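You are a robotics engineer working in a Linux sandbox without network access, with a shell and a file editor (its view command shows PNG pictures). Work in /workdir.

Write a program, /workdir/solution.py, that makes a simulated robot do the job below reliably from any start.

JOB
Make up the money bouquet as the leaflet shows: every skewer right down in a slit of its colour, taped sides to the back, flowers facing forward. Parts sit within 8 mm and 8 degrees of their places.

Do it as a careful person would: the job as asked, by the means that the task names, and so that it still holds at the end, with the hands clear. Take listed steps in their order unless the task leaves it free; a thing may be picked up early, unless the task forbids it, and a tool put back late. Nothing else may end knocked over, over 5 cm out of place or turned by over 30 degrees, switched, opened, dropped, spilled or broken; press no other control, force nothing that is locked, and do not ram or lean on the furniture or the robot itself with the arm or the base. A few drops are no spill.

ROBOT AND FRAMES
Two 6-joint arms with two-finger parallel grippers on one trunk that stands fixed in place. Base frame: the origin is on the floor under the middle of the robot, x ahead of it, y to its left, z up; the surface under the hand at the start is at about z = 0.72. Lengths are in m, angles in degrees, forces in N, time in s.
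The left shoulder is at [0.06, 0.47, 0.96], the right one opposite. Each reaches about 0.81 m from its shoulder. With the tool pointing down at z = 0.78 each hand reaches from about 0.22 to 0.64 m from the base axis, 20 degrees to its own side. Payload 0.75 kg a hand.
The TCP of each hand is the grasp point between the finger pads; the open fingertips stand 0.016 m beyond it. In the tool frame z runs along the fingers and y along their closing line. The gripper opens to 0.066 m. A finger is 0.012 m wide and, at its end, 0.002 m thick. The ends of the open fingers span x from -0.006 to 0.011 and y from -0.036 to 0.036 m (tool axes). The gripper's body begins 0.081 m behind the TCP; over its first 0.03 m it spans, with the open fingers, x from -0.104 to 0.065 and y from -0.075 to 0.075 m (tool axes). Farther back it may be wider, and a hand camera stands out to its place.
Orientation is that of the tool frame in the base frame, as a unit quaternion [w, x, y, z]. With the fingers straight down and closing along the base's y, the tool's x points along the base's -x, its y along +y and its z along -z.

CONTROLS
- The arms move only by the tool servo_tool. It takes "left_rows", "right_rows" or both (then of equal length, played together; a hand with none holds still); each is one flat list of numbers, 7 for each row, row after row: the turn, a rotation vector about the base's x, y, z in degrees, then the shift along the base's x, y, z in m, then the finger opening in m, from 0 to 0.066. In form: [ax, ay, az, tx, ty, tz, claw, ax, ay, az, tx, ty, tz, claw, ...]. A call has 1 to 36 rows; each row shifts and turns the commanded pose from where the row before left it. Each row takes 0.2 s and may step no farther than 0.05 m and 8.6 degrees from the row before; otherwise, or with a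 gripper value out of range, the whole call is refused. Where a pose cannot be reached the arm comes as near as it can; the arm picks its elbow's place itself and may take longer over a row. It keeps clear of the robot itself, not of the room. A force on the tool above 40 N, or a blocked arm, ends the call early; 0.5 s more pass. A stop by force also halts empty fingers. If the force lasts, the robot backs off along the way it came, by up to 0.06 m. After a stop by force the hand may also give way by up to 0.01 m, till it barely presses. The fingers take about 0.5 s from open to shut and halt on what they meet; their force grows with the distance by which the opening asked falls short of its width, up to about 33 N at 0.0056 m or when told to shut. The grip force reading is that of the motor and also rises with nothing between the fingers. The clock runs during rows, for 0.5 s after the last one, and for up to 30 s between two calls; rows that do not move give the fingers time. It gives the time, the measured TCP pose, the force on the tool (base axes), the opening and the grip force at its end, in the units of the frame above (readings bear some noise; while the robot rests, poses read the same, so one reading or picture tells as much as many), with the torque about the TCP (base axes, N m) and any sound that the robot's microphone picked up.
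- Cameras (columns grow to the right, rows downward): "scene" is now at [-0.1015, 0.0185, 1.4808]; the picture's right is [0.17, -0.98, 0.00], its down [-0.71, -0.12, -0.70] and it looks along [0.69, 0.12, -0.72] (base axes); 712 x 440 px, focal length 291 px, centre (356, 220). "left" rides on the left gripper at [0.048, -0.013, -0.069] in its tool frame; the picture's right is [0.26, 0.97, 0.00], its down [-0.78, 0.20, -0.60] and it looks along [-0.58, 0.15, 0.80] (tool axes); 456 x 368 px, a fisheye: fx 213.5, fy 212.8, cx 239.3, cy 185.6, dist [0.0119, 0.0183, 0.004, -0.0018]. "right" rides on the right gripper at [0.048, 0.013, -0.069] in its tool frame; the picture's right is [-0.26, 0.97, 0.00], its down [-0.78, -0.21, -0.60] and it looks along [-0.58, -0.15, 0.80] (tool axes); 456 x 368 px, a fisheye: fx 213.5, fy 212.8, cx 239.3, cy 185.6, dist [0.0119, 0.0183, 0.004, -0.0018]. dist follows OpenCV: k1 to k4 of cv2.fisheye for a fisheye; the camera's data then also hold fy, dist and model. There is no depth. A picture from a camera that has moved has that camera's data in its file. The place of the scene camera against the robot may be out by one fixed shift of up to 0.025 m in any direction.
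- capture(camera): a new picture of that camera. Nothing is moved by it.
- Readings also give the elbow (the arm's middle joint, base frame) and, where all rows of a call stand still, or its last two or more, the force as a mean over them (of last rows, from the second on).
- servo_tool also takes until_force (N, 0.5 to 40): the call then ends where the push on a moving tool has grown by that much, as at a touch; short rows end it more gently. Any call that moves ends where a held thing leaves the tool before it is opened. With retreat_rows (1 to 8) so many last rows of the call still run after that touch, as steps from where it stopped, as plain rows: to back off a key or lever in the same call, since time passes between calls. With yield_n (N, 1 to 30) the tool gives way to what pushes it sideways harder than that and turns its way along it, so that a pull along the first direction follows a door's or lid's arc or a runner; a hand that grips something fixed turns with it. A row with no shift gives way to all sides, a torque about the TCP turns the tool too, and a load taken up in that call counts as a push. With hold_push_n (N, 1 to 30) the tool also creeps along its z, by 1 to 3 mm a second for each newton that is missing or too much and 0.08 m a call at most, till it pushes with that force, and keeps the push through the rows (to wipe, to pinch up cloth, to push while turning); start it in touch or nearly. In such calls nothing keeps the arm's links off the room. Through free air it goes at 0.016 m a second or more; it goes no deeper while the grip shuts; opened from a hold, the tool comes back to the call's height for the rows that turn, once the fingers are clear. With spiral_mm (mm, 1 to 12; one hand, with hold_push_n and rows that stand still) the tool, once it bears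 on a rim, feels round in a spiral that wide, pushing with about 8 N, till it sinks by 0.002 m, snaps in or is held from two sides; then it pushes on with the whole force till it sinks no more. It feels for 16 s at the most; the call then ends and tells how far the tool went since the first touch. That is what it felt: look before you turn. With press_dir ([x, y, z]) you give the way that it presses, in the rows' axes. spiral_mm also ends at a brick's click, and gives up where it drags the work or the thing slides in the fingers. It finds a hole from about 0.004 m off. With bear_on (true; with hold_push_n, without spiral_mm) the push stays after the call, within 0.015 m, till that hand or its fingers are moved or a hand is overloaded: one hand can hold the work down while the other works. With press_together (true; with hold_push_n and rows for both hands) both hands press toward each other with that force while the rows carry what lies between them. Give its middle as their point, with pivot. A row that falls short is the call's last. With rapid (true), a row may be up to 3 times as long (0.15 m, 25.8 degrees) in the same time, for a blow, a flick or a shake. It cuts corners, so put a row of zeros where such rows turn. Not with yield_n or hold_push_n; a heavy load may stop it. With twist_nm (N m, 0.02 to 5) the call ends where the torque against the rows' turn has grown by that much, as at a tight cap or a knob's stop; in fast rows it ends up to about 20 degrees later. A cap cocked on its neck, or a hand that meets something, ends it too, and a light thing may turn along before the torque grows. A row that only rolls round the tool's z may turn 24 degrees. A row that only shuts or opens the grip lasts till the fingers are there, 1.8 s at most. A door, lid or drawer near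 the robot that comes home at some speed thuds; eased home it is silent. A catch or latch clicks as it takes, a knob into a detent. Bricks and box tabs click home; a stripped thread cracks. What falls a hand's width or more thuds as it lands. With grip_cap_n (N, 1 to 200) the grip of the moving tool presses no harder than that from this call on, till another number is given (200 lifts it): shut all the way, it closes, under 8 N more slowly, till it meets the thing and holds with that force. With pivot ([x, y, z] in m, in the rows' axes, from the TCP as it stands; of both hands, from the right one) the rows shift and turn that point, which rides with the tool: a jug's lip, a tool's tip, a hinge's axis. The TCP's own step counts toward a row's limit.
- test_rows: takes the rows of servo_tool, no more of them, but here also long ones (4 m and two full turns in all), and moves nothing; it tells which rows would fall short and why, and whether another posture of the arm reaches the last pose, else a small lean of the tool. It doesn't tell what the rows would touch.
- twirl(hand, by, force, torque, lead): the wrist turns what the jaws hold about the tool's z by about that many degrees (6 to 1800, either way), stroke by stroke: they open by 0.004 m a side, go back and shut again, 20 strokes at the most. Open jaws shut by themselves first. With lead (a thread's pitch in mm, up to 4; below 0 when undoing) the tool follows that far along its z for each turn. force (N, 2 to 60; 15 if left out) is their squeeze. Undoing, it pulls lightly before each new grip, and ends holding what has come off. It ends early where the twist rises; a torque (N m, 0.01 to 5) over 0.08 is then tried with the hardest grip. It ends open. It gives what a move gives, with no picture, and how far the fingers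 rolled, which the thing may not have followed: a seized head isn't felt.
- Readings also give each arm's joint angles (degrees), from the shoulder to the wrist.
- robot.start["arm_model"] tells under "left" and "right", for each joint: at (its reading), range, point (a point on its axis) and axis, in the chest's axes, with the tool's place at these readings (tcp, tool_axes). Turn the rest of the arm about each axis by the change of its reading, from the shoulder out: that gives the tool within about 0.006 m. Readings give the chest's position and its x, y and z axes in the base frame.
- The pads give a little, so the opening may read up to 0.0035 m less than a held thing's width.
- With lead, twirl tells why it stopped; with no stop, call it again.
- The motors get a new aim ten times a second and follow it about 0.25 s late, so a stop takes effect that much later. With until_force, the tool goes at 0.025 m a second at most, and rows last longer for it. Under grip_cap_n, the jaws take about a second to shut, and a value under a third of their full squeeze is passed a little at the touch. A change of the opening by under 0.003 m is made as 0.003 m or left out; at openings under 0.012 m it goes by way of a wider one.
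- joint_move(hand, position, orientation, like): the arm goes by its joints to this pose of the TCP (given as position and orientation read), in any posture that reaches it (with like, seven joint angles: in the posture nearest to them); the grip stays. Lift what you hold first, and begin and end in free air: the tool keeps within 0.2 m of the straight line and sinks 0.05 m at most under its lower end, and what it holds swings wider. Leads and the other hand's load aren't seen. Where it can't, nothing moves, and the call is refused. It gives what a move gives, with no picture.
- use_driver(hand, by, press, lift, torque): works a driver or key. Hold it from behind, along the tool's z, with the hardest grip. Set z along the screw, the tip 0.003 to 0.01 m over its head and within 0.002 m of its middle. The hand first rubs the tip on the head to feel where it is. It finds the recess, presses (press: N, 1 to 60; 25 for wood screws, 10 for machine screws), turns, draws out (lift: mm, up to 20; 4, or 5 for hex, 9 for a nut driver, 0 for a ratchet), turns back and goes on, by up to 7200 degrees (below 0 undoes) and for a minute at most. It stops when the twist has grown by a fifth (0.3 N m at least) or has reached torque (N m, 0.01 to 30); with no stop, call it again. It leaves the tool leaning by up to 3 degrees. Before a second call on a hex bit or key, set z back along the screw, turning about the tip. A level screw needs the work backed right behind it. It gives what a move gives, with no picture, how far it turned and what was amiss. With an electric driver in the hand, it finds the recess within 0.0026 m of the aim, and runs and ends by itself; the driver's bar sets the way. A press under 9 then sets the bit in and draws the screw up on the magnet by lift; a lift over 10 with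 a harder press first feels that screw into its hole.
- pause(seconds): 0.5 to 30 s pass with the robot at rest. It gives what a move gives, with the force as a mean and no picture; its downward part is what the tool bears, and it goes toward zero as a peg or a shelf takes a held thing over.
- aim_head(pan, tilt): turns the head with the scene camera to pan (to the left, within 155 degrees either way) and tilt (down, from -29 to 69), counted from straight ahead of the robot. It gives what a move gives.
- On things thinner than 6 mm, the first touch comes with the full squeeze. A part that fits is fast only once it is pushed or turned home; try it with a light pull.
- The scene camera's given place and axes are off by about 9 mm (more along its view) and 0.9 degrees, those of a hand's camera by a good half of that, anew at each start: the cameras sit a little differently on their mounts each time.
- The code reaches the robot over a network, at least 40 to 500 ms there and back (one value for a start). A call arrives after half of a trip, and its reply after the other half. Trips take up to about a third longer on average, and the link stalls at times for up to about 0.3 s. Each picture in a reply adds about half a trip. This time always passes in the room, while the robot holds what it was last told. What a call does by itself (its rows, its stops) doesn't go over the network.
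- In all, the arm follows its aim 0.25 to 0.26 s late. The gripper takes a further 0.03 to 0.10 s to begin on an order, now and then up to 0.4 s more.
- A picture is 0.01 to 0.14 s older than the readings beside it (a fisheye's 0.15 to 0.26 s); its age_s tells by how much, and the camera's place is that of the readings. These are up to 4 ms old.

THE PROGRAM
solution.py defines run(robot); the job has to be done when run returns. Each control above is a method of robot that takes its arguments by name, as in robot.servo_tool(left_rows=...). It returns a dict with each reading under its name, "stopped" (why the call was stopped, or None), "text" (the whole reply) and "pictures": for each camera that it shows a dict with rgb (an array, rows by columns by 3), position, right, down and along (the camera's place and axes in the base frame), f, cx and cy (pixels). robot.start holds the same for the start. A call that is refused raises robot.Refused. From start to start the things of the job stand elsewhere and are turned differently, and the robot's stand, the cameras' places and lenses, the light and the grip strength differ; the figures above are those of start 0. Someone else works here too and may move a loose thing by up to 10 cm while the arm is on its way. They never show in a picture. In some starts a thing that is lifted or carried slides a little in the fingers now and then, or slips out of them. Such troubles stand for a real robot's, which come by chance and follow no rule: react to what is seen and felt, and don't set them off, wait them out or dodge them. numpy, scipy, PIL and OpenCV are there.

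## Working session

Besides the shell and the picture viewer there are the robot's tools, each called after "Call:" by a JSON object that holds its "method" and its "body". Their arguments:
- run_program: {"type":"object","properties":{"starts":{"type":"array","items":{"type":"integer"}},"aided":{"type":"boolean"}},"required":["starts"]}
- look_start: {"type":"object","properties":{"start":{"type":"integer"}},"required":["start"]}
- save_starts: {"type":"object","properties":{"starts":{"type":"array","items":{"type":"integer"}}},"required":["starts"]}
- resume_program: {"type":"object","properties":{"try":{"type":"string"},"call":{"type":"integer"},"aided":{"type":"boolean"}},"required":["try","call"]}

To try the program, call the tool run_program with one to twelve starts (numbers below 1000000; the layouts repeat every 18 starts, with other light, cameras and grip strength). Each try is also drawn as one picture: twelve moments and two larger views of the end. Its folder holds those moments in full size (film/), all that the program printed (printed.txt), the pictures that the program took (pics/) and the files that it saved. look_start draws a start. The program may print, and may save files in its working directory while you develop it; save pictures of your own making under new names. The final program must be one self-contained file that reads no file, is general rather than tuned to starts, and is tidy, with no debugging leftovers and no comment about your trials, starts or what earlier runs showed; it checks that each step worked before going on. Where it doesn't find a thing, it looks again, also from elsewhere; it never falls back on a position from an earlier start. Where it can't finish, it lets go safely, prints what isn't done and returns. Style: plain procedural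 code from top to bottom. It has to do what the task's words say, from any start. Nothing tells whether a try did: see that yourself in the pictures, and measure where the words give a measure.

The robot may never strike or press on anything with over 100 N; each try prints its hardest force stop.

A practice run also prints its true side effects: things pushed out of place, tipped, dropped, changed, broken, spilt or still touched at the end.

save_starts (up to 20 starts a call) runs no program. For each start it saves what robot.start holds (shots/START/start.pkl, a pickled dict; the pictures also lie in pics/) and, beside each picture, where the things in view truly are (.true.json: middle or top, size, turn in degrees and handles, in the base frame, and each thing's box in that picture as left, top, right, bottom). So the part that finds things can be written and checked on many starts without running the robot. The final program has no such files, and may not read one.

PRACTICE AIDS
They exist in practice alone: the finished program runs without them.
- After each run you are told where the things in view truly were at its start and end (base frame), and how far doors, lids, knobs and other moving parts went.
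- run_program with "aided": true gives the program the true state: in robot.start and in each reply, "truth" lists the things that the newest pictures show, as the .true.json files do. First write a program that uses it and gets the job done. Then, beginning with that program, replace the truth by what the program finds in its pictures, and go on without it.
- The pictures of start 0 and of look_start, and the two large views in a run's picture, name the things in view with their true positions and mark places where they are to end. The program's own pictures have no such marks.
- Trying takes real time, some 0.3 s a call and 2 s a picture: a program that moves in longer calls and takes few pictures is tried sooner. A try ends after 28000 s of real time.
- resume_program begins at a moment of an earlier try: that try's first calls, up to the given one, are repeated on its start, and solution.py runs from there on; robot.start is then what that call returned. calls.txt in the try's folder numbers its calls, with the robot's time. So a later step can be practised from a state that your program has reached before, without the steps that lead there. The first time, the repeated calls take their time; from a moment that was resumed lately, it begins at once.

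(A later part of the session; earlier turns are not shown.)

```bash
cd /workdir && cat src/e_route.py src/f_look.py
```

```text
# ---------------------------------------------------------------- choosing grasps

POKE_GAP = 0.003


def stick_grasps(kind):
    """Ways to pinch a skewer's edges. Each has the tool's pose in the part's frame and the opening to come with."""
    found, own_body = [], obstacles(part_boxes(kind, np.eye(4))[1:])
    for count, height in enumerate(np.arange(KINDS[kind][2] - 0.012, 0.015, -0.0025)):
        for heading, pitch, roll in product((0, 180), range(-60, 61, 5), (0, 180)):
            front = heading == roll == 0 and 15 <= pitch <= 50 and height > 0.04 and (count < 10 or count % 2)
            G = frame(aimed(heading, pitch, roll), (0, 0, height)) @ frame(p=(0, 0, -0.008))
            if (front or pitch % 20 == count % 4 == 0) and hand_clearance('left', [G], own_body, 0.006) > 0.002:
                found.append({'G': G, 'claw': 0.022, 'style': 'front' if front else 'edge', 'height': height})
    return found


def face_grasps(kind):
    """Ways to pinch a body's faces."""
    _, length, body, width, thickness = KINDS[kind]
    found, rim = [], 0.033 if kind in PACKETS else 0.02
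    for height in np.linspace(length - rim, body + rim, int((length - body - 2 * rim + 0.04) / 0.045) + 1):
        for angle, roll in product(range(-30, 211, 15), (0, 180)):
            R = aimed(90, angle, roll)
            if abs(R[2, 2]) < 0.75 or height > length - 0.04:
                spot = STICK_HALF[0] - thickness / 2, -R[1, 2] * max(width / 2 - rim, 0), height
                found.append({'G': frame(R, spot) @ frame(p=(0, 0, -0.005)), 'claw': thickness + 0.022, 'style': 'face',
                              'height': height})
    return found


def tip_grasps(kind, heading):
    """Ways to pinch a lying skewer with the very fingertips. Some come askew: the pads then turn it square."""
    found = []
    for height, pitch, roll in product(np.arange(0.015, KINDS[kind][2] - 0.016, 0.008), range(-50, 51, 10), (0, 180)):
        R, at = aimed(heading, pitch, roll), frame(p=(0, 0, height))
        corner = max([(x, 0, 0.016) for x in (-0.003, 0.01)], key=lambda end: (R @ end)[0] * np.sign(R[0, 2]))
        G = frame(R, np.array([STICK_HALF[0] * np.sign(R[0, 2]), 0, height]) - R @ corner)
        for slew, tilt in ((0, 0), (15, 0), (-15, 0), (32, 0), (-32, 0), (0, 18), (0, -18)):
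            found.append({'G': G, 'claw': 0.022, 'style': 'tips', 'height': height,
                          'skew': at @ frame(spin(0, slew) @ spin(2, tilt)) @ inverse(at),
                          'cost': 2 - abs(R[0, 2]) + abs(slew) / 50 + abs(tilt) / 18})
    return found


def pokes(kind):
    """Ways to lay the nearly shut fingers across the top of a thick body, POKE_GAP above it."""
    found, length, body = [], KINDS[kind][1], obstacles(part_boxes(kind, np.eye(4)))
    for heading, pitch, roll in product(range(-40, 41, 20), (20, 35, 50), (0, 180)):
        G = frame(aimed(heading, pitch, roll), (0.002, 0, length + 0.03)) @ frame(p=(-0.0035, 0, -0.016))
        for _ in range(4):
            G = shifted(G, UP * (POKE_GAP - hand_clearance('left', [G], body, 0.004)))
        found.append({'G': G, 'claw': 0.004, 'style': 'poke', 'height': length, 'cost': abs(heading) / 100 + abs(pitch - 35) / 100})
    return found


def squared_up(part, grasp):
    """A part's pose once a grasp has closed on it."""
    return pose_of(part) @ grasp.get('skew', np.eye(4))


def approach(grasp, T):
    """The direction in which the tool comes to pose T."""
    return {'tips': -UP, 'poke': -T[:3, :3] @ grasp['G'][2, :3]}.get(grasp['style'], T[:3, 2])


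def backed(T, by):
    return T @ frame(p=(0, 0, -by))


def raised(T, by):
    return T @ frame(p=(0, 0, by))


def strain(hand, q):
    """How awkward a posture is: near the end of a joint's range, stretched, or with a nearly straight wrist."""
    motor = q - W['offset'][hand]
    slack = np.r_[motor - JOINT_LOW, JOINT_HIGH - motor, abs(motor[4]) - LEAST_BEND]
    return np.maximum(0.2 - slack, 0).sum() * 3 + max(0.8 - q[2], 0)


def manage(hand, poses, scene, claw, least):
    """The arm's best way through some tool poses: a cost and the first posture, or None."""
    ways = []
    for bend in (1, -1):
        path = []
        for T in poses:
            path.append(posture(hand, T, bend))
            if path[-1] is None:
                break
        if path[-1] is not None and abs(np.diff(path, axis=0)).max(initial=0) < 1:
            room = clearance(hand, path, scene, claw).min()
            if room > least:
                ways.append((max(strain(hand, q) for q in path) + 0.002 / (room - least + 0.002), path[0]))
    return min(ways, key=first, default=None)


def first(entry):
    return entry[0]


def slit_frame(slit):
    _, x, y, back, left = SLITS[slit]
    return W['plate'] @ frame(spin(1, back) @ spin(0, -left), (x / 1000, y / 1000, 0))


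def before_slit(slit):
    """Where a part waits before it goes to its slit."""
    return shifted(raised(slit_frame(slit), 0.03), W['plate'][:3, 0] * -0.02)


def loose(kind, grasp):
    """The opening at which the fingers just let go."""
    return KINDS[kind][4] + 0.009 if grasp['style'] == 'face' else 0.014


# A skewer that is held near its point finds its slit far more surely than one held by the body.
STYLE_COST = {'front': 0, 'edge': 0.6, 'tips': 3, 'face': 3}


def way_in(part, slit, hand, grasp, scene):
    """Cost, waiting posture and the depth to which this grasp can put the part into the slit; or None."""
    S, G, claw = slit_frame(slit), grasp['G'], loose(part['kind'], grasp)
    room = 0.001 if grasp.get('real') else 0.004
    for depth in (0.035, 0.031, 0.027, 0.023, 0.02, 0.017)[:6 if grasp.get('real') else 5]:
        low = raised(S, -depth) @ G
        if hand_clearance(hand, [low, backed(low, 0.012), backed(low, 0.025)], scene, claw) > room:
            way = manage(hand, [before_slit(slit) @ G, S @ G, low, backed(low, 0.05)], scene, claw - 0.008, room - 0.003)
            return way and (way[0] + 35 * (0.035 - depth) + 5 * grasp['height'] + STYLE_COST[grasp['style']], way[1], depth)
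    return None


def first_move(part):
    """The move once a part is taken: down its own slit, out of the rack along the skewer, else straight up."""
    if part['slit'] is not None:
        return part['pose'][:3, 2] * (part['sunk'] - SLIT_DEPTH - 0.002)
    return part['pose'][:3, 2] * (part['sunk'] + 0.018) if part['sunk'] else UP * 0.03


def way_to(part, hand, grasp, scene):
    """Cost and first posture of coming up to a standing or lying part by a grasp; or None."""
    from_above = grasp['style'] == 'tips'
    pose = shifted(squared_up(part, grasp), UP * 0.007 * from_above)
    T = pose @ grasp['G']
    poses = [shifted(T, -by * approach(grasp, T)) for by in (0.03 if from_above else 0.055, 0.022, 0)]
    if hand_clearance(hand, poses[1:], scene, grasp['claw']) < 0.001:
        return None
    way = manage(hand, poses + [shifted(T, first_move(part))], scene, grasp['claw'], 0.001)
    if way and from_above:
        body = part_balls(part['kind'], pose)
        body = body[body[:, 3] > 0.003]
        return way[0] + 100 * max((body[:, 3] - distance(body[:, :3], scene)).max(), 0), way[1]
    return way


def ways_to(part):
    """Cost, hand and grasp of the ways to take a part, best first. Those like ones that have failed cost more."""
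    kind, scene, ways = part['kind'], surroundings(without=part), []
    more = [] if part['sunk'] else tip_grasps(kind, 180 * (part['pose'][2, 0] > 0))
    more += pokes(kind) if part['slit'] is not None and KINDS[kind][4] > 0.01 else []
    for hand, grasp in product(HANDS, W['grasps'][kind] + more):
        way = way_to(part, hand, grasp, scene)
        if way:
            failed = sum(norm(gap(grasp['G'], tried['G']) * np.repeat([0.04, 1], 3)) < 0.02 for tried in part['tried'])
            ways.append((way[0] + 0.5 * failed + grasp.get('cost', 0), hand, grasp))
    return sorted(ways, key=first)


def hands_apart(giver, gives, takes):
    """The least gap between the hands while one grasp gives way to another."""
    a, b = hand_balls(giver, gives['claw']), hand_balls(OTHER[giver], takes['claw'])
    return min((cdist(apply(backed(gives['G'], out), a[:, :3]), apply(backed(takes['G'], come), b[:, :3])) - a[:, 3:] - b[:, 3]).min()
               for out, come in ((0, 0), (0, 0.03), (0, 0.06), (0.03, 0), (0.06, 0)))


def meeting(part, giver, gives, takes, tries=250):
    """A place over the table to pass a part on: a cost, the part's pose, the giver's and the taker's posture."""
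    taker, scene, best = OTHER[giver], surroundings(without=part), None
    balls, middle = part_balls(part['kind'], np.eye(4)), frame(p=(0, 0, -KINDS[part['kind']][1] / 2))
    for attempt in range(tries):
        if best and attempt % 2:
            H = best[1] @ nudge(RANDOM.normal(size=6) * np.repeat([0.15, 0.015], 3))
        else:
            hand, G = (giver, gives['G']) if attempt % 4 else (taker, takes['G'])
            R = aimed(-SIDE[hand] * RANDOM.uniform(0, 90), RANDOM.uniform(-10, 80), RANDOM.uniform(-180, 180)) @ G[:3, :3].T
            H = frame(R, RANDOM.uniform((0.27, -0.15, 0.87), (0.5, 0.15, 1.08))) @ middle
        give, take = H @ gives['G'], H @ takes['G']
        a = manage(giver, [give, backed(give, 0.06)], scene, gives['claw'], 0.02)
        b = a and manage(taker, [backed(take, 0.06), take], scene, takes['claw'], 0.02)
        if not b or (distance(apply(H, balls[:, :3]), scene) - balls[:, 3]).min() < 0.025:
            continue
        centre = apply(inverse(W['plate']) @ H, -middle[:3, 3])
        cost = a[0] + b[0] + 3 * max(centre[2] - 0.1, 0) + 5 * max(-0.13 - centre[0], 0) + 0.2 * (1 - H[2, 2])
        if best is None or cost < best[0]:
            arms = [arm_balls(hand, q, 0.04) for hand, q in ((giver, a[1]), (taker, posture(taker, take, np.sign(b[1][4]))))]
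            gaps = cdist(arms[0][0][0], arms[1][0][0]) - arms[0][1][:, None] - arms[1][1]
            if min(gaps[:10].min(), gaps[:, :10].min()) > 0.03:
                best = cost, H, a[1], b[1]
    return best


# A route is a cost and a chain of grasps: the hands take turns, and the last grasp puts the part into its slit.
PASS_COST = 0.8


def straight_in(part, slit, hand, grasp, scene):
    """The route, if any, on which a hand keeps its grasp."""
    way = way_in(part, slit, hand, grasp, scene)
    return [(way[0], [grasp])] if way else []


def passed_on(hand, grasp, routes, count, limit=np.inf):
    """The first few routes on which a grasp gives way to one of these routes of the other hand."""
    found = []
    for cost, chain in routes:
        if len(found) == count or cost + PASS_COST > limit:
            break
        apart = hands_apart(hand, grasp, chain[0])
        if apart > (0.004 if grasp.get('real') else 0.007):
            found.append((cost + PASS_COST + 0.003 / (apart - 0.002), [grasp] + chain))
    return found


def routes_into(part, slit):
    """Each hand's routes into a slit, best first."""
    if W.get('routes', [None])[0] != slit:
        scene, grasps = surroundings(without=part), W['grasps'][part['kind']]
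        stages = [{hand: sorted(sum((straight_in(part, slit, hand, grasp, scene) for grasp in grasps), []), key=first)[:20]
                   for hand in HANDS}]
        for _ in range(2):
            stages.append({hand: sorted(sum((passed_on(hand, grasp, stages[-1][OTHER[hand]], 1) for grasp in grasps[::3]), []),
                                        key=first) for hand in HANDS})
        W['routes'] = slit, {hand: sorted(sum((stage[hand] for stage in stages), []), key=first) for hand in HANDS}
    return W['routes'][1]


def onward(part, slit, hand, grasp, count, limit=np.inf):
    """The routes from a grasp into a slit, best first."""
    return sorted(straight_in(part, slit, hand, grasp, surroundings(without=part))
                  + passed_on(hand, grasp, routes_into(part, slit)[OTHER[hand]], count, limit), key=first)


def workable(part, hand, chain):
    """Whether there is a place for each passing on in a chain of grasps."""
    for gives, takes in zip(chain, chain[1:]):
        if not meeting(part, hand, gives, takes, 100):
            return False
        hand = OTHER[hand]
    return True


def best_pick(part, slit):
    """The cost, hand and chain of grasps with which to pick a part up for a slit; or None."""
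    ways, options = ways_to(part), []
    for cost, hand, grasp in sorted(sum(([way for way in ways if way[1] == hand][:60] for hand in HANDS), []), key=first):
        limit = min(options, key=first, default=[np.inf])[0] + 1 - cost
        options += [(cost + more, hand, chain) for more, chain in onward(part, slit, hand, grasp, 4, limit)[:3]]
    return next((option for option in sorted(options, key=first)[:25] if workable(part, *option[1:])), None)


# ---------------------------------------------------------------- looking

def around(centre, near, far, count=350):
    """Places for a camera round a point, mostly above it."""
    ways = unit(RANDOM.normal(size=(count, 3)) + (-0.4, 0, 0.5))
    return centre + ways * RANDOM.uniform(near, far, (count, 1))


def in_sight(hand, q, targets, scene):
    """Which of the targets the hand's camera sees at posture q."""
    camera = forward(hand, q) @ camera_in_tool(hand)
    ways, far = unit(targets - camera[:3, 3]), norm(targets - camera[:3, 3])
    steps = np.minimum(np.arange(0.022, far.max(), 0.006), far[:, None] - 0.012)
    line = camera[:3, 3] + ways[:, None] * steps[..., None]
    fingers = hand_balls(hand, W['reply'][hand + '_opening'])[:42]
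    own = cdist(line[:, :20].reshape(-1, 3), apply(forward(hand, q), fingers[:, :3])) - fingers[:, 3]
    return ((distance(line, scene).min(1) > 0.003) & (own.reshape(len(line), -1).min(1) > 0.001)
            & (ways @ camera[:3, 2] > 0.7))


def viewpoints(hand, targets, eyes, rate, sight, room=0.02):
    """Postures, best first, from which the hand's camera sees the targets; rate(q, eye) gives their cost."""
    centre, mount, options = targets.mean(0), camera_in_tool(hand)[:3, 3], []
    for eye in np.repeat(eyes, 3, 0):
        x, y, z = unit(centre - eye)
        R = aimed(np.degrees(np.arctan2(y, x)), -np.degrees(np.arcsin(z)), RANDOM.uniform(-180, 180))
        R = R @ spin(1, RANDOM.uniform(-5, 20))
        for bend in (1, -1):
            q = posture(hand, frame(R, eye - R @ mount), bend)
            if q is not None:
                options.append((rate(q, eye) + strain(hand, q), q))
    options, scene, seen = sorted(options, key=first), surroundings(hand), []
    for cost, q in options:
        if len(seen) >= 12 or seen and cost > min(seen, key=first)[0]:
            break
        if clearance(hand, q, scene, W['reply'][hand + '_opening'])[0] > room:
            share = in_sight(hand, q, targets, sight).mean()
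            if share > 0.45:
                seen.append((cost + 3 * (1 - share), q))
    return [q for _, q in sorted(seen, key=first)]


def look(hand, targets, eyes, rate, sight=None, room=0.02):
    """Go to a good viewpoint and take a picture; None if there is none."""
    for q in viewpoints(hand, targets, eyes, rate, sight or surroundings(hand), room)[:2]:
        try:
            travel(hand, q)
        except Trouble:
            continue
        play(hand, [])
        return picture(hand)
    return None


def effort(hand, q):
    return norm((q - joints(hand)) * JOINT_REACH)


def park(hand):
    """Take a hand out of the other's way."""
    place = np.array([0.3, 0.46 * SIDE[hand], 1.13])
    if norm(tool(hand)[:3, 3] - place) > 0.06:
        options = [posture(hand, frame(aimed(-heading * SIDE[hand], pitch, roll), place), bend) for heading, pitch, roll, bend
                   in product((-30, 0, 30, 60), (0, 30, 60), range(-180, 180, 45), (1, -1))]
        travel(hand, min((q for q in options if q is not None), key=lambda q: effort(hand, q) + strain(hand, q)))


def plate_targets():
    return apply(W['plate'], [(x, y, 0.004) for x in (-0.025, 0, 0.03) for y in (-0.04, 0, 0.04)])


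def sight_plate(pic, reach=0.0):
    """Measure a hand camera's pose against the plate, searching within reach first; None if it is not seen well."""
    plate, doubt, reaches = W['plate'], (0.01, 0.002), (4, 3, 2, 1.5)
    if reach:
        quality, plate = match_plate(pic, plate, reach)
        if quality < 0.4:
            return None
        doubt, reaches = (0.1, 0.02), (8, 6, 4, 3, 2, 1.5, 1.5)
    camera, information, count = fit_plate(pic, inverse(plate) @ pic['camera'], doubt, reaches)
    return (camera, information, count) if count > (60 if reach else 30) else None


def learn_from(pic, sighting):
    note_view(pic['name'], pic['motors'], *sighting[:2])
    spots = [(0.016, y, 0) for y in (-0.02, 0, 0.02)] + [(x, y, 0) for x in (-0.012, 0) for y in (-0.018, 0.018)]
    white = np.median(sample(pic['image'], project(pic, spots, sighting[0])), 0)
    if white.max() < 245:
        W['whites'][pic['name']].append(white / white.mean())


def find_plate():
    """A first guess of the plate's place, from the head's camera."""
    for pan, tilt in ((0, 48), (-25, 45), (25, 45), (0, 30)):
        take_reply(W['robot'].aim_head(pan=pan, tilt=tilt))
        play('left', [], rest=2)
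        quality, plate = match_plate(picture('scene'), frame(p=(0.5, 0, PLATE_HEIGHT)), 0.35, 0.002, (1,), range(-20, 21, 5))
        if quality > 0.6:
            return plate
    raise Trouble('the wrapped foot is not in sight')


def unexplored(height):
    """Boxes for the table's sides, as long as it is not known what stands there."""
    return [box(W['plate'], (-0.25, -1, -0.1), (0.3, 1, height))] + [
        box(W['plate'], (-0.22, y, -0.1), (0.3, y + 0.8, 0.18)) for y in (-0.97, 0.17)]


def learn_the_arms():
    """View the plate from many postures, first from safely high, and calibrate the arms on it; gives the pictures."""
    pictures = []
    for height, near, far, wanted in ((0.24, 0.3, 0.42, 2), (-0.01, 0.13, 0.3, 10)):
        for hand in HANDS:
            park(OTHER[hand])
            for _ in range(2 * wanted):
                W['racks'] = []
                sight, W['racks'] = surroundings(hand), unexplored(height)
                done = np.array([joints(hand)] + [motors for h, motors, _, _ in W['views'] if h == hand])
                if len(done) > wanted:
                    break
                eyes = around(W['plate'][:3, 3], near, far)
                pic = look(hand, plate_targets(), eyes[unit(eyes - W['plate'][:3, 3])[:, 2] > 0.5],
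                           lambda q, eye: 3 * norm(eye - W['plate'][:3, 3]) - 0.4 * norm((done - q) * (2, 2, 2, 1, 1, 1)).min(),
                           sight, 0.03)
                sighting = pic and sight_plate(pic, 0.12 if len(done) < 3 else 0.04)
                if sighting:
                    learn_from(pic, sighting)
                    calibrate()
                    pictures.append(pic)
    if min(sum(view[0] == hand for view in W['views']) for hand in HANDS) < 4:
        raise Trouble('the plate could not be seen well enough')
    return pictures


def survey_pictures():
    """Pictures of both sides of the table, from the front, from between the racks and from above."""
    pictures, zones = [], W['racks']
    for hand in HANDS[::-1]:
        park(OTHER[hand])
        side = np.array([1, SIDE[hand], 1])
        targets = apply(W['plate'], [side * (x, 0.26, z) for x in (-0.14, -0.05, 0.05) for z in (-0.03, 0.05)])
        for wish in ((-0.2, 0.02, 0.08), (-0.1, 0.05, 0.14), (-0.25, 0.14, 0.16), (-0.22, 0.33, 0.3), (-0.02, 0.46, 0.28)):
            wish, W['racks'] = apply(W['plate'], side * wish), []
            sight, W['racks'] = surroundings(hand), zones
            pictures.append(look(hand, targets, wish + RANDOM.normal(size=(300, 3)) * 0.05,
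                                 lambda q, eye: 10 * norm(eye - wish) + 0.3 * effort(hand, q), sight))
    return [pic for pic in pictures if pic]
```

```bash
cd /workdir && cat src/g_stick.py
```

```text
# ---------------------------------------------------------------- measuring a skewer

def chroma(pic, colours):
    """Red over green and green over blue, as logarithms, with the camera's colour cast taken out."""
    whites = W['whites'].get(pic['name'])
    level = np.log(colours / (np.median(whites, 0) if whites else 1) + 8)
    return level[..., 0] - level[..., 1], level[..., 1] - level[..., 2]


def like_stick(pic, colours, kind):
    """How much colours are like a bamboo skewer's, or a daisy's stem's (0 to 1)."""
    a, b = chroma(pic, colours)
    if 'daisy' in kind:
        return np.exp(-((a + 0.24) / 0.17) ** 2 - ((b - 0.58) / 0.3) ** 2)
    return np.exp(-((a - 0.21) / 0.17) ** 2 - ((b - a - 0.32) / 0.2) ** 2)


def ridge(like, half, flank):
    """By how much a stripe of this half width (in columns) stands out from both its flanks."""
    u = np.arange(-int(half + flank) - 1, int(half + flank) + 2)
    inner = np.clip(half + 0.5 - abs(u), 0, 1)
    outer = np.clip(half + flank + 0.5 - abs(u), 0, 1) - inner
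    mean = [ndimage.correlate1d(like, w / w.sum(), axis=-1, mode='nearest') for w in (inner, outer * (u < 0), outer * (u > 0))]
    return mean[0] - np.maximum(mean[1], mean[2])


def stick_end(like, s, near, reach, sign):
    """Where, within reach of near, the stick's colour begins (sign 1) or ends (-1) along the line; None if unclear."""
    inside, outside = [np.mean([np.roll(like, -way * k) for k in range(1, count)], 0) for way, count in ((sign, 14), (-sign, 8))]
    step = np.where(abs(s - near) < reach, inside - outside, 0)
    best = step.argmax()
    return s[best] if step[best] > 0.3 and outside[best] < 0.4 * inside[best] else None


def other_sticks(T):
    """Points along the skewers of all parts but the one at pose T."""
    lines = [apply(pose_of(part), np.arange(part['sunk'], KINDS[part['kind']][2] + 0.035, 0.001)[:, None] * UP)
             for part in W['parts'] if norm(pose_of(part)[:3, 3] - T[:3, 3]) > 0.014]
    return np.vstack(lines + [(0, 0, -10)])


def find_stick(pic, T, kind, span, reach, swing):
    """Find a skewer near where pose T puts it, up to reach aside and swing (radians) askew.

    span is the stretch of it that may be in view. Gives rays to two points of its middle line and, if that is
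    seen, to its point; or None if it is not found.
    """
    eye, cell, middle = pic['camera'][:3, 3], 0.0003, np.mean(span)
    across = unit(np.cross(T[:3, 2], apply(T, (0, 0, middle)) - eye))
    s, u = np.arange(-reach - 0.01, span[1] + 0.01, 0.0006), np.arange(-1, 1, cell)
    u = u[abs(u) < reach + swing * np.ptp(span) / 2 + 0.007]

    def point(s, u):
        return T[:3, 3] + np.multiply.outer(s, T[:3, 2]) + np.multiply.outer(u, across)

    pixel = norm(point(middle, 0) - eye) / pic['f']
    half = max(abs(across @ T[:3, :2]) @ STICK_HALF, pixel)
    pixels = project(pic, point(*np.meshgrid(s, u, indexing='ij')))
    colours = sample(pic['image'], pixels)
    like = like_stick(pic, colours, kind)
    if half < 2 * pixel:
        # A thin stick is blurred with what is behind it, and in shade it is little more than a dark, warm line.
        behind = ndimage.gaussian_filter1d(colours, 1.5 * pixel / cell, axis=1)
        crisp = ndimage.gaussian_filter1d(np.maximum(2.2 * colours - 1.2 * behind, 0), 2, axis=0)
        red, green, blue = np.log((crisp + 30) / (behind + 30)).transpose(2, 0, 1)
        line = np.clip((red - blue) / 0.12, 0, 1) * np.clip(-green / 0.3, 0, 1)
        like = np.maximum.reduce([like, like_stick(pic, crisp, kind), 0.5 * line])
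    # Where fingers hide it or other skewers stand behind it, neither its line nor its point can be told.
    normal, others = np.cross(across, T[:3, 2]), other_sticks(T) - eye
    depth = (others @ normal) / ((T[:3, 3] - eye) @ normal)
    others = (others / np.maximum(depth, 0.01)[:, None] + eye - T[:3, 3]) @ np.c_[T[:3, 2], across]
    apart = cKDTree(others).query(np.stack(np.meshgrid(s, u, indexing='ij'), -1), distance_upper_bound=0.012)[0]
    apart = np.float32(np.minimum(apart, 0.012)) * sample(pic['open'], pixels)
    stripes = np.float32(np.maximum(ridge(like, half / cell, max(0.002, 2 * pixel) / cell), 0) * (apart > 0.002))
    rows, best = (s > span[0]) & (s < span[1]), (0, 0, 0)
    for slope in np.arange(-swing, swing + 1e-9, 0.005):
        columns = np.arange(len(u)) + (slope * (s[rows] - middle) / cell)[:, None]
        score = sample(stripes, np.stack(np.broadcast_arrays(columns, np.flatnonzero(rows)[:, None]), -1)).mean(0)
        score *= (abs(u) < reach) * (1 - 0.3 * (u / reach) ** 2) * (1 - 0.2 * (slope / swing) ** 2)
        best = max(best, (score.max(), u[score.argmax()], slope))
    line = best[1] + best[2] * (s - middle)
    path = np.stack([(line - u[0]) / cell, np.arange(len(s))], -1)
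    strength = sample(stripes, path) * rows
    if (strength > 0.15).sum() * 0.0006 < min(0.008 + reach, 0.016, 0.5 * np.ptp(span)):
        return None
    marks = list(np.interp((0.12, 0.88), np.cumsum(strength) / strength.sum(), s))
    end = stick_end(sample(np.float32(like), path), s, 0, reach + 0.002, 1)
    if end is not None and span[0] < 0.01 and sample(apart, path)[abs(s - end) < 0.005].min() > 2 * half:
        marks.append(end)
    return [unit(point(at, np.interp(at, s, line)) - eye) for at in marks]


def laid_flat(kind, T):
    """The pose nearest to T in which a part lies flat on the table."""
    x, z, half = UP * np.sign(T[2, 0]), unit(T[:3, 2] * (1, 1, 0)), KINDS[kind][2] / 2
    height = W['plate'][2, 3] - TABLE_DROP + (KINDS[kind][4] - STICK_HALF[0] if x[2] > 0 else STICK_HALF[0])
    return frame(np.c_[x, np.cross(z, x), z], np.r_[apply(T, UP * half)[:2], height] - half * z)


def lies_flat(kind, T):
    return abs(T[2, 2]) < 0.03 and abs(T[2, 3] - laid_flat(kind, T)[2, 3]) < 0.004


def fit_stick(kind, T, sightings, shift, swing):
    """The pose near T that agrees best with sightings (eye, rays), its uncertainty across and along, the rays that fit."""
    pivot, doubt = frame(p=(0, 0, KINDS[kind][2] / 2)), np.repeat([swing, shift], [2, 3])
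    seen = [(eye, way, k == 2) for eye, ways in sightings for k, way in enumerate(ways)]
    if lies_flat(kind, T):
        doubt[1:3] = 0.01, 0.0015

    def posed(x):
        return T @ pivot @ nudge([x[0], x[1], 0, *x[2:]]) @ inverse(pivot)

    def misfit(x):
        P, misses = inverse(posed(x)), list(x / doubt)
        for eye, way, is_point in seen:
            eye, way = apply(P, eye), P[:3, :3] @ way
            flat, error = norm(way[:2]), 0.0002 + 0.0015 * norm(eye - pivot[:3, 3])
            if is_point:
                misses.append((eye[2] - way[2] * (eye[:2] @ way[:2]) / flat ** 2 - 0.0008) * flat / 1.5 / error)
            else:
                misses.append((eye[0] * way[1] - eye[1] * way[0]) / flat / error)
        return np.array(misses)

    while True:
        fit = least_squares(misfit, np.zeros(5), x_scale=[0.02, 0.02, 0.001, 0.001, 0.001], loss='soft_l1', f_scale=1.5)
        if abs(fit.fun[5:]).max(initial=0) < 3.5:
            break
        del seen[abs(fit.fun[5:]).argmax()]
    spread = np.linalg.inv(fit.jac.T @ fit.jac + 1e-6 * np.eye(5))
    return posed(fit.x), np.sqrt(np.linalg.eigvalsh(spread[2:4, 2:4])[-1]), np.sqrt(spread[4, 4]), seen


def bare_span(part):
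    """The stretch of a part's skewer that is neither in a slit nor behind the body."""
    return part['sunk'] + 0.005, KINDS[part['kind']][2] - (0.02 if 'daisy' in part['kind'] else 0.002)


def stick_targets(part):
    low, high = bare_span(part)
    return apply(pose_of(part), [(0, 0, s) for s in np.linspace(low - 0.003, min(high, low + 0.05), 6)])


def view_stick(part, hand, earlier, by_plate):
    """Take a picture of a part's skewer, from another side than the earlier ones (places of the eye)."""
    T, targets = pose_of(part), stick_targets(part)
    centre, others = targets[1], other_sticks(T)[::5]
    sides = [unit(np.cross(T[:3, 2], eye - centre)) for eye in earlier]

    def rate(q, eye):
        way = unit(eye - centre)
        side, backdrop = np.cross(T[:3, 2], way), norm(np.cross(others - centre, way)).min()
        return (0.8 * effort(hand, q) + 6 * norm(eye - centre) + 3 * max(0.7 - side @ side, 0) + max(0.6 - 60 * backdrop, 0)
                + 2.5 * max([(unit(side) @ other) ** 2 for other in sides], default=0) + 4 * by_plate * max(0.45 - way[2], 0))

    sight = surroundings(hand, without=part, extra=part_boxes(part['kind'], T)[1:])
    targets = np.vstack([targets, targets[:2]] + [plate_targets()[1::2]] * by_plate)
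    return look(hand, targets, around(centre, 0.11, 0.26), rate, sight)


def end_on(part, hand):
    """Whether a hand's camera looks along a part's skewer."""
    way = apply(inverse(pose_of(part)) @ tool(hand), camera_in_tool(hand)[:3, 3]) - UP * 0.04
    return norm(unit(way)[:2]) < 0.3


def in_view(part, hand):
    """Whether a hand's camera, as it stands, has a good view of a part's skewer."""
    targets = stick_targets(part)
    sight = surroundings(hand, without=part, extra=part_boxes(part['kind'], pose_of(part))[1:])
    return (norm(targets[0] - tool(hand)[:3, 3]) < 0.22 and not end_on(part, hand)
            and in_sight(hand, joints(hand), targets, sight).mean() > 0.6)


def placed_by_head(pictures, kind, T):
    """A daisy's pose, slid along its stem to where its head is seen."""
    head = apply(T, [(-0.007, y, z) for y in (-0.015, 0, 0.015) for z in (0.082, 0.1, 0.118)])
    begins = [body_begins(pic, kind, T) for pic in pictures if in_frame(pic, head).mean() > 0.8]
    return raised(T, np.median([begin - KINDS[kind][2] for begin in begins if begin] or [0]))


def examine(part, hand, shift, swing, by_plate=False, fine=0.001):
    """Measure a part's pose with a hand's camera, and the holder's if it helps; False if it is not where expected."""
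    guess, kind, holder = pose_of(part), part['kind'], part['hand']
    pictures, eyes, sightings, hits, missed = [], [], [], 0, 0
    point_hidden = part['sunk'] or holder and part['grasp']['height'] < 0.03
    for name in [holder] * bool(holder and not end_on(part, holder)) + [hand] * bool(in_view(part, hand)) + [None] * 4:
        pic = picture(name) if name else view_stick(part, hand, eyes, by_plate)
        if pic is None:
            break
        if by_plate:
            set_by_plate(pic)
        ways = find_stick(pic, guess, kind, bare_span(part), 3 * shift, 3 * swing)
        if ways or pic['name'] == hand:
            eyes.append(pic['camera'][:3, 3])
        if pic['name'] == hand:
            hits, missed = hits + bool(ways), missed + (not ways)
        if ways:
            pictures.append(pic)
            sightings.append((pic['camera'][:3, 3], ways))
            T, across, along, fitting = fit_stick(kind, guess, sightings, shift, swing)
            # A point that is seen far from where it was expected has to be seen twice.
            points = sum(is_point for _, _, is_point in fitting)
            placed = along < 0.0021 and (points > 1 or abs(gap(guess, T)[5]) < 0.0045)
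            if hits and across < fine and (placed or point_hidden):
                missed = 0
                break
        if missed > 2:
            break
    if not hits or hits < missed:
        return False
    set_pose(part, placed_by_head(pictures, kind, T) if 'daisy' in kind and not placed else T)
    return True


def glance(part, hand):
    """Correct a part's pose by one picture from where a hand stands; False if the skewer is not where expected."""
    pic, T = picture(hand), pose_of(part)
    ways = find_stick(pic, T, part['kind'], bare_span(part), 0.006, 0.06)
    if ways:
        set_pose(part, fit_stick(part['kind'], T, [(pic['camera'][:3, 3], ways)], 0.0015, 0.025)[0])
    return bool(ways)


def body_begins(pic, kind, T):
    """Where along the skewer, seen from the front, the body begins; None if that is not seen."""
    body, thickness = KINDS[kind][2], KINDS[kind][4]
    s = np.arange(body - 0.045, body + 0.065, 0.0006)
    if 'daisy' in kind:
        head = apply(T, np.stack(np.broadcast_arrays(-thickness / 2, np.linspace(-0.016, 0.016, 9), s[:, None]), -1))
        like = like_tint(pic, sample(pic['image'], project(pic, head)), TINTS[kind]).mean(1)
        like = ndimage.uniform_filter1d(np.minimum(like, like.max() / 2), 68)
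        return s[like > 0.97 * like.max()].mean() - 0.02 if like.max() > 0.05 else None
    line = apply(T, np.stack(np.broadcast_arrays(-STICK_HALF[0], np.array([-0.001, 0, 0.001]), s[:, None]), -1))
    like = like_stick(pic, sample(pic['image'], project(pic, line)), kind).mean(1)
    for at in s[(s > body - 0.03) & (s < body + 0.025)][::4]:
        end = stick_end(like, s, at, 0.0035, -1)
        if end is not None and abs(end - at) < 0.0025:
            eye = apply(inverse(T), pic['camera'][:3, 3])
            return end - (eye[2] - end) / eye[0] * (thickness / 2 - 2 * STICK_HALF[0])
    return None


def depth_in(pic, part):
    """How deep a picture from the front shows a part to stand in its slit; None if it does not show it there."""
    kind, S = part['kind'], slit_frame(part['slit'])
    set_by_plate(pic)
    T = raised(S, -part['sunk'])
    ways = find_stick(pic, T, kind, bare_span(part), 0.005, 0.12)
    if not ways:
        return None
    T = fit_stick(kind, T, [(pic['camera'][:3, 3], ways)], 0.003, 0.05)[0]
    begin = body_begins(pic, kind, T)
    if begin is None:
        return None
    T = raised(T, begin - KINDS[kind][2])
    if not runs_into(part['slit'], T) or body_match(kind, T, [pic]) < 0.06:
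        return None
    part['pose'] = T
    return -apply(inverse(S), T[:3, 3])[2]


def runs_into(slit, T):
    """Whether a skewer at pose T is in line with a slit."""
    T = inverse(slit_frame(slit)) @ T
    return (abs(T[:2, 3] - T[:2, 2] * T[2, 3] / T[2, 2]) < (0.004, 0.0045)).all() and T[2, 2] > np.cos(np.radians(9))


def seen_depth(part, hand, earlier):
    """Look from the front, away from earlier places of the eye, how deep a part stands in its slit."""
    kind, T = part['kind'], part['pose']
    body, tinted = KINDS[kind][2], TINTS[kind][4]
    targets = apply(T, [(-KINDS[kind][4] * (s > body), 0, s)
                        for s in (body - 0.018, body - 0.01, body - 0.003, body + 0.004, tinted + 0.01, tinted + 0.03)])

    def rate(q, eye):
        way = unit(eye - targets[2]) @ T[:3, :3]
        return (0.8 * effort(hand, q) + 6 * norm(eye - targets[2]) + 3 * (1 + way[0]) + 4 * (way[2] - 0.1) ** 2
                + sum(max(1 - norm(eye - other) / 0.06, 0) for other in earlier))

    eyes = targets[2] + unit(RANDOM.normal(size=(350, 3)) * 0.4 - T[:3, 0]) * RANDOM.uniform(0.12, 0.24, (350, 1))
    pic = look(hand, np.vstack([targets, targets, plate_targets()[1::2]]), eyes, rate, surroundings(hand, without=part))
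    if pic is None:
        return None
    earlier.append(pic['camera'][:3, 3])
    return depth_in(pic, part)


def set_by_plate(pic):
    """Take a camera's pose from the plate in its picture, where that is well seen."""
    sighting = sight_plate(pic)
    if sighting:
        pic['camera'] = W['plate'] @ sighting[0]
    return sighting


def set_pose(part, T):
    if part['hand']:
        part['hold'] = inverse(tool(part['hand'])) @ T
    part['pose'] = T
```

```bash
cd /workdir && cat src/i_handle.py src/j_job.py
```

```text
# ---------------------------------------------------------------- handling

GENTLE_GRIP, LIGHT_GRIP = 15, 6


def touch_down(hand):
    """Lower the fingertips till they rest lightly on what is under them."""
    height = tool(hand)[2, 3]
    for count in range(1, 8):
        creep(hand, UP * -0.002)
        if tool(hand)[2, 3] > height - 0.002 * count + 0.005:
            return


def close_on(part, hand, grasp, lightly=False):
    """Come up to a part and take hold of it; gives the part's pose in the tool's frame."""
    T = squared_up(part, grasp) @ grasp['G']
    heading, short = approach(grasp, T), 0.005 * (grasp['style'] == 'tips')
    if (not glide(hand, shifted(T, -0.028 * heading))
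            or norm(home_in(hand, shifted(T, -short * heading), heading, (0.022, 0.014, 0.006))) > 0.005):
        raise Trouble('the hand met something')
    if grasp['style'] == 'poke':
        return inverse(tool(hand)) @ raised(pose_of(part), POKE_GAP)
    if short:
        touch_down(hand)
    before, soft = squared_up(part, grasp), by_body(grasp) and KINDS[part['kind']][4] > 0.01
    grip(hand, 0.0, grip_cap_n=LIGHT_GRIP if lightly else GENTLE_GRIP if soft else 200)
    if grip(hand, 0.0) < (0.003 if soft else -1 if by_body(grasp) else 0.0015):
        raise Trouble('the fingers closed on nothing')
    # The pads square the part up and centre it between them.
    hold = inverse(tool(hand)) @ before
    squared = nudge([*np.cross(hold[:3, :3] @ grasp['G'][:3, 1], (0, 1, 0)), 0, 0, 0])[:3, :3] @ hold[:3, :3]
    spot = apply(grasp['G'], (0, 0, 0.007))
    return frame(squared, apply(hold, spot) * (1, 0, 1) - squared @ spot)


def by_body(grasp):
    return grasp['style'] == 'face'


def let_go(hand, opening, by):
    """Open the fingers and draw them back."""
    grip(hand, opening, grip_cap_n=200)
    for share in (1, 0.5):
        path = straight(hand, joints(hand), backed(tool(hand), by * share))
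        if path:
            follow(hand, path, 0.012, learn=0.3)
            return


def take(part, hand, grasp, lightly=False):
    """Take hold of a part that stands or lies."""
    part['tried'].append(grasp)
    grip(hand, grasp['claw'], grip_cap_n=200)
    way = way_to(part, hand, grasp, surroundings(without=part))
    if not way:
        raise Trouble('the grasp is out of reach')
    travel(hand, way[1])
    if not part['sunk'] and in_view(part, hand) and not glance(part, hand):
        raise Trouble('it is no longer where it was')
    try:
        part.update(hold=close_on(part, hand, grasp, lightly), hand=hand, last_hand=hand, grasp=grasp)
    except Trouble:
        let_go(hand, grasp['claw'], 0.04)
        raise


# Tilts and twists, in degrees, that free a jammed skewer, and the force along it meanwhile.
SHAKES = [(0, 0, 0), (0, 0, 0), (0, 1.5, 3), (0, -1.5, -3), (2, 0, 0), (-2, 0, 0), (0, 3, -3), (0, -3, 3)]
SHAKE_FORCE = 5


def slide(part, mouth, goal):
    """Move a held part along a slit till its point is at height goal over the mouth, or it jams; gives the height."""
    hand, shakes, stalled = part['hand'], list(SHAKES), False
    height = apply(inverse(mouth), pose_of(part)[:3, 3])[2]
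    sign = np.sign(goal - height)
    while shakes and (goal - height) * sign > 0.0015:
        step = sign * 0.003 if stalled else np.clip(goal - height, -0.009, 0.013)
        aim = mouth @ nudge([*np.radians(shakes[0]), 0, 0, 0]) @ frame(p=(0, 0, height + step))
        path = straight(hand, joints(hand), aim @ inverse(part['hold']))
        if path:
            follow(hand, path, 0.005, learn=0, force=stalled * sign * SHAKE_FORCE * mouth[:3, 2])
        before, height = height, apply(inverse(mouth), pose_of(part)[:3, 3])[2]
        stalled = (height - before) * sign < 0.002
        if stalled:
            shakes = shakes[1:] if abs(goal - height) > 0.0065 else []
    return height


def ease_off(hand):
    """Stop pushing."""
    follow(hand, [joints(hand)], learn=0)


def pick_up(part, hand, grasp):
    take(part, hand, grasp)
    mouth, depth = raised(pose_of(part), part['sunk']), part['sunk']
    if not depth:
        glide(hand, shifted(tool(hand), first_move(part)), 0.006, learn=0)
    elif slide(part, mouth, 0.018) < 0.005:
        slide(part, mouth, -depth)
        ease_off(hand)
        part['hand'] = None
        let_go(hand, grasp['claw'], 0.04)
        raise Trouble('the skewer sticks in the rack')
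    part['sunk'] = 0


def as_held(part):
    return dict(part['grasp'], G=inverse(part['hold']), real=True)


def measure_held(part, by_plate=False):
    """Measure how a part sits in the hand; a part that is gone is forgotten."""
    hand = part['hand']
    if examine(part, OTHER[hand], 0.005, 0.06, by_plate):
        return
    still_gripped = by_body(part['grasp']) or W['reply'][hand + '_opening'] > 0.0015
    if still_gripped and (find_in_hand(part) or find_in_hand(part)):
        raise Trouble('it has moved in the fingers')
    forget(part)
    raise Trouble('it is no longer in the hand')


def pass_on(part, takes):
    """Pass a part to the other hand, which is to take it by this grasp."""
    giver, taker = part['hand'], OTHER[part['hand']]
    place = meeting(part, giver, as_held(part), takes)
    if not place:
        raise Trouble('no place to pass it on')
    park(taker)
    travel(giver, place[2])
    grip(taker, takes['claw'], grip_cap_n=200)
    measure_held(part)
    T = pose_of(part) @ takes['G']
    way = manage(taker, [backed(T, 0.06), T], surroundings(without=part), takes['claw'], 0.01)
    if not way or hands_apart(giver, as_held(part), takes) < 0.002:
        raise Trouble('the grasp is out of reach')
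    travel(taker, way[1])
    try:
        hold, opening = close_on(part, taker, takes), part['grasp']['claw']
    except Trouble:
        let_go(taker, takes['claw'], 0.06)
        raise
    part.update(hand=taker, last_hand=taker, hold=hold, grasp=takes)
    let_go(giver, opening, 0.06)
    park(giver)


def tip_in(slit, part):
    """The skewer's point in the slit's frame."""
    return (inverse(slit_frame(slit)) @ pose_of(part))[:3, 3]


def over(part, slit, spot):
    """The tool's pose that holds a skewer parallel to a slit, with its point at this spot of the slit's frame."""
    return slit_frame(slit) @ frame(p=spot) @ inverse(part['hold'])


def line_up(part, slit, aim):
    """Bring the point close over a slit's mouth and measure it there against the marks; False if it is not seen."""
    hand = part['hand']
    glide(hand, over(part, slit, (*aim, 0.02)))
    home_in(hand, over(part, slit, (*aim, 0.009)), -slit_frame(slit)[:3, 2], (0.005,), part['hold'][:3, 3], 0.0015)
    return examine(part, OTHER[hand], 0.002, 0.025, by_plate=True, fine=0.0007)


def peck(part, slit, aim):
    """Lower the point into the mouth under a light push, each time that it is well centred; False if it stays outside."""
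    hand, S, lag = part['hand'], slit_frame(slit), 0
    tip = tip_in(slit, part)
    for count in range(16):
        miss = aim - tip[:2]
        if lag or tip[2] < 0.005 and (abs(miss) < np.array([0.0007, 0.0009]) * (1 + 0.1 * count)).all():
            step = np.r_[0.5 * miss * (tip[2] > 0), -0.003]
        else:
            step = np.r_[0.7 * miss, np.clip(0.0035 - tip[2], -0.003, 0.002 * (tip[2] < 0.002))]
        if not lag:
            note_trim(hand)
            pressed_from = tip[:2]
        creep(hand, S[:3, :3] @ step, part['hold'][:3, 3], rotvec(S[:3, :3] @ pose_of(part)[:3, :3].T) * 0.7 * (count == 0))
        before, tip = tip, tip_in(slit, part)
        if lag or step[2] == -0.003 and tip[2] < 0.002:
            lag = max(lag + tip[2] - before[2] + 0.003, 1e-6)
        if tip[2] < -0.006 or lag > (0.0055 if norm(tip[:2] - pressed_from) > 0.0018 else 0.012):
            break
    return tip[2] < -0.0045


def gone_in(part, slit):
    """Push a skewer on that seems to have found its slit; whether it is really in."""
    hold = part['hold']
    depth = -slide(part, slit_frame(slit), -0.017)
    if depth < 0.0095:
        return False
    part.update(sunk=depth, slit=slit, pose=raised(slit_frame(slit), -depth))
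    if by_body(part['grasp']):
        # A body may have turned in the fingers instead.
        ease_off(part['hand'])
        seen = examine(part, OTHER[part['hand']], 0.003, 0.04, by_plate=True, fine=0.0015) and runs_into(slit, pose_of(part))
        part['hold'] = hold
        return seen
    return True


def push(part, depth):
    """Push a held part down its slit, as far as depth or till it stops; then ease off and let go."""
    hand, S = part['hand'], slit_frame(part['slit'])
    if by_body(part['grasp']):
        grip(hand, 0.0, grip_cap_n=LIGHT_GRIP)
    depth = min(-slide(part, S, -depth - 0.003 * (depth > SLIT_DEPTH)), SLIT_DEPTH)
    ease_off(hand)
    part.update(pose=raised(S, -depth), hand=None, sunk=depth)
    let_go(hand, loose(part['kind'], part['grasp']), 0.05)


ASIDE = np.array([(0, 0), (0, 0), (0, 0), (1.5, 0), (-1.5, 0), (0, 2), (0, -2), (0, 0)]) / 1000


def put_in(part, slit):
    """Put a held part into a slit, with the other hand's camera looking on."""
    hand, S = part['hand'], slit_frame(slit)
    way = way_in(part, slit, hand, as_held(part), surroundings(without=part))
    park(OTHER[hand])
    travel(hand, way[1])
    grip(OTHER[hand], 0.04, grip_cap_n=200)
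    W['bound_for'][hand] = [solve(hand, over(part, slit, (0, 0, -way[2])), np.sign(way[1][4]))]
    measure_held(part, by_plate=True)
    for aside in ASIDE:
        way = way_in(part, slit, hand, as_held(part), surroundings(without=part))
        if not way:
            raise Trouble('the slit is out of reach')
        # A leaning slit's mouth is wider on the side that it leans to.
        aim = aside + (0, 0.0016 * np.sin(np.radians(SLITS[slit][4])))
        try:
            seen = line_up(part, slit, aim)
            entered = seen and peck(part, slit, aim) and gone_in(part, slit)
        except Trouble:
            if part['hand'] and tip_in(slit, part)[2] < 0.02:
                slide(part, S, 0.025)
                part.update(sunk=0, slit=None)
            raise
        doubtful = part['sunk'] or not seen
        # A skewer that cannot be drawn back is in the slit after all.
        if entered or slide(part, S, 0.025 if doubtful else 0.016) < 0.005:
            part.update(sunk=max(-tip_in(slit, part)[2], 0.001), slit=slit)
            push(part, way[2])
            return
        part.update(sunk=0, slit=None)
        if doubtful:
            measure_held(part, by_plate=True)
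    raise Trouble('the skewer does not find its slit')


def press_home(part):
    """Push a part on that is not right down, by a light grip or from on top."""
    ways = ways_to(part)
    if not ways:
        raise Trouble('it cannot be reached to press it home')
    _, hand, grasp = min(ways, key=lambda way: way[0] + 7 * way[2]['height'])
    park(OTHER[hand])
    take(part, hand, grasp, lightly=True)
    push(part, SLIT_DEPTH + 0.002)


def put_down(part):
    """Let go of a held part as low over a free spot of the table as the arm can bring it."""
    hand, claw, options = part['hand'], part['grasp']['claw'], []
    scene, load = surroundings(hand, without=part), load_of(hand)
    balls = np.vstack([load, hand_balls(hand, claw)])
    for _ in range(1500):
        R = aimed(*RANDOM.uniform((-90, 30, -180), (90, 90, 180)))
        middle, lowest = R @ load[:, :3].mean(0), (balls[:, :3] @ R[2] - balls[:, 3]).min()
        spot = apply(W['plate'], (*RANDOM.uniform((-0.18, -0.15), (-0.11, 0.15)), 0.008 - TABLE_DROP))
        q = posture(hand, frame(R, spot - (*middle[:2], lowest)), RANDOM.choice((1, -1)))
        if q is not None and clearance(hand, q, scene, claw, load)[0] > 0.006:
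            options.append((middle[2] - lowest, q))
    if not options:
        raise Trouble('there is no room to put it down')
    park(OTHER[hand])
    travel(hand, min(options, key=first)[1])
    forget(part)
    let_go(hand, claw, 0.06)


# ---------------------------------------------------------------- the job

def kind_for(slit):
    return next(kind for kind in KINDS if KINDS[kind][0] == SLITS[slit][0])


def part_for(slit):
    """The part that is in a slit, else the one that is held for it, else the foremost free one of its colour."""
    parts = [part for part in W['parts'] if part['kind'] == kind_for(slit) and part['slit'] in (slit, None)]
    return min(parts, key=lambda part: (part['slit'] is None, not part['hand'], len(part['tried']) // 3, part['pose'][0, 3]),
               default=None)


def fetch(part, slit):
    """Measure a free part and pick it up in the way that suits its slit."""
    hand = hand_for(part['pose'][:3, 3])
    park(OTHER[hand])
    grip(hand, 0.04, grip_cap_n=200)
    if not examine(part, hand, *((0.006, 0.03) if part['sunk'] else (0.005, 0.08))):
        forget(part)
        raise Trouble('it is not where it was')
    pick = best_pick(part, slit)
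    if not pick:
        part['tried'] += W['grasps'][part['kind']][:3]
        raise Trouble('there is no way to pick it up')
    park(OTHER[pick[1]])
    pick_up(part, pick[1], pick[2][0])


def carry_on(part, slit):
    """Put a held part into its slit, or pass it on if another grasp is better for that."""
    routes = onward(part, slit, part['hand'], as_held(part), 12)
    chain = next((chain for _, chain in routes if workable(part, part['hand'], chain)), None)
    if chain is None:
        raise Trouble('there is no way into the slit')
    if chain[1:]:
        pass_on(part, chain[1])
    else:
        put_in(part, slit)


def is_home(part):
    """Whether a part is seen to be right down in its slit."""
    hand = part['last_hand']
    park(OTHER[hand])
    grip(hand, 0.04, grip_cap_n=200)
    eyes = []
    for _ in range(5):
        depth = seen_depth(part, hand, eyes)
        if depth is not None:
            part['sunk'] = depth
            return depth > SLIT_DEPTH - 0.003
    forget(part)
    raise Trouble('it is not seen in its slit')


def fill(slit):
    """Get a part of the slit's colour right down into it; False if that does not work out."""
    troubles = 0
    for _ in range(30):
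        part, W['bound_for'] = part_for(slit), {hand: [] for hand in HANDS}
        try:
            if part is None:
                search(kind_for(slit), [])
            elif part['hand']:
                carry_on(part, slit)
            elif part['slit'] is None:
                fetch(part, slit)
            elif is_home(part):
                return True
            else:
                press_home(part)
        except Trouble as trouble:
            print('%s slit: %s' % (SLITS[slit][0], trouble))
            troubles += 1
            if troubles > 7:
                break
    return False


def free_hands():
    """Put down what is still held and take both hands away; False if that does not work out."""
    try:
        for part in filter(None, map(held, HANDS)):
            put_down(part)
        for hand in HANDS:
            park(hand)
    except Trouble as trouble:
        print('hands: %s' % trouble)
    return not any(map(held, HANDS))


def prepare():
    """Raise the hands, find the plate, calibrate the arms on it and find the parts."""
    for hand in HANDS:
        by_joints(hand, joints(hand))
        follow(hand, [joints(hand) - (0, 0.22, 0, 0, 0, 0)], learn=0)
        grip(hand, 0.04)
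    W['plate'] = find_plate()
    survey(learn_the_arms())


def run(robot):
    wake(robot)
    W['grasps'] = {kind: stick_grasps(kind) + face_grasps(kind) for kind in KINDS}
    undone = list(range(len(SLITS)))
    try:
        prepare()
        for slit in list(undone):
            if fill(slit) or free_hands() and fill(slit):
                undone.remove(slit)
            elif not free_hands():
                break
    except (Trouble, robot.Refused) as trouble:
        print('stopped: %s' % trouble)
    if 'plate' in W:
        free_hands()
    print('not done: the slits in ' + ', '.join(SLITS[slit][0] for slit in undone) if undone else 'the bouquet is made up')
```

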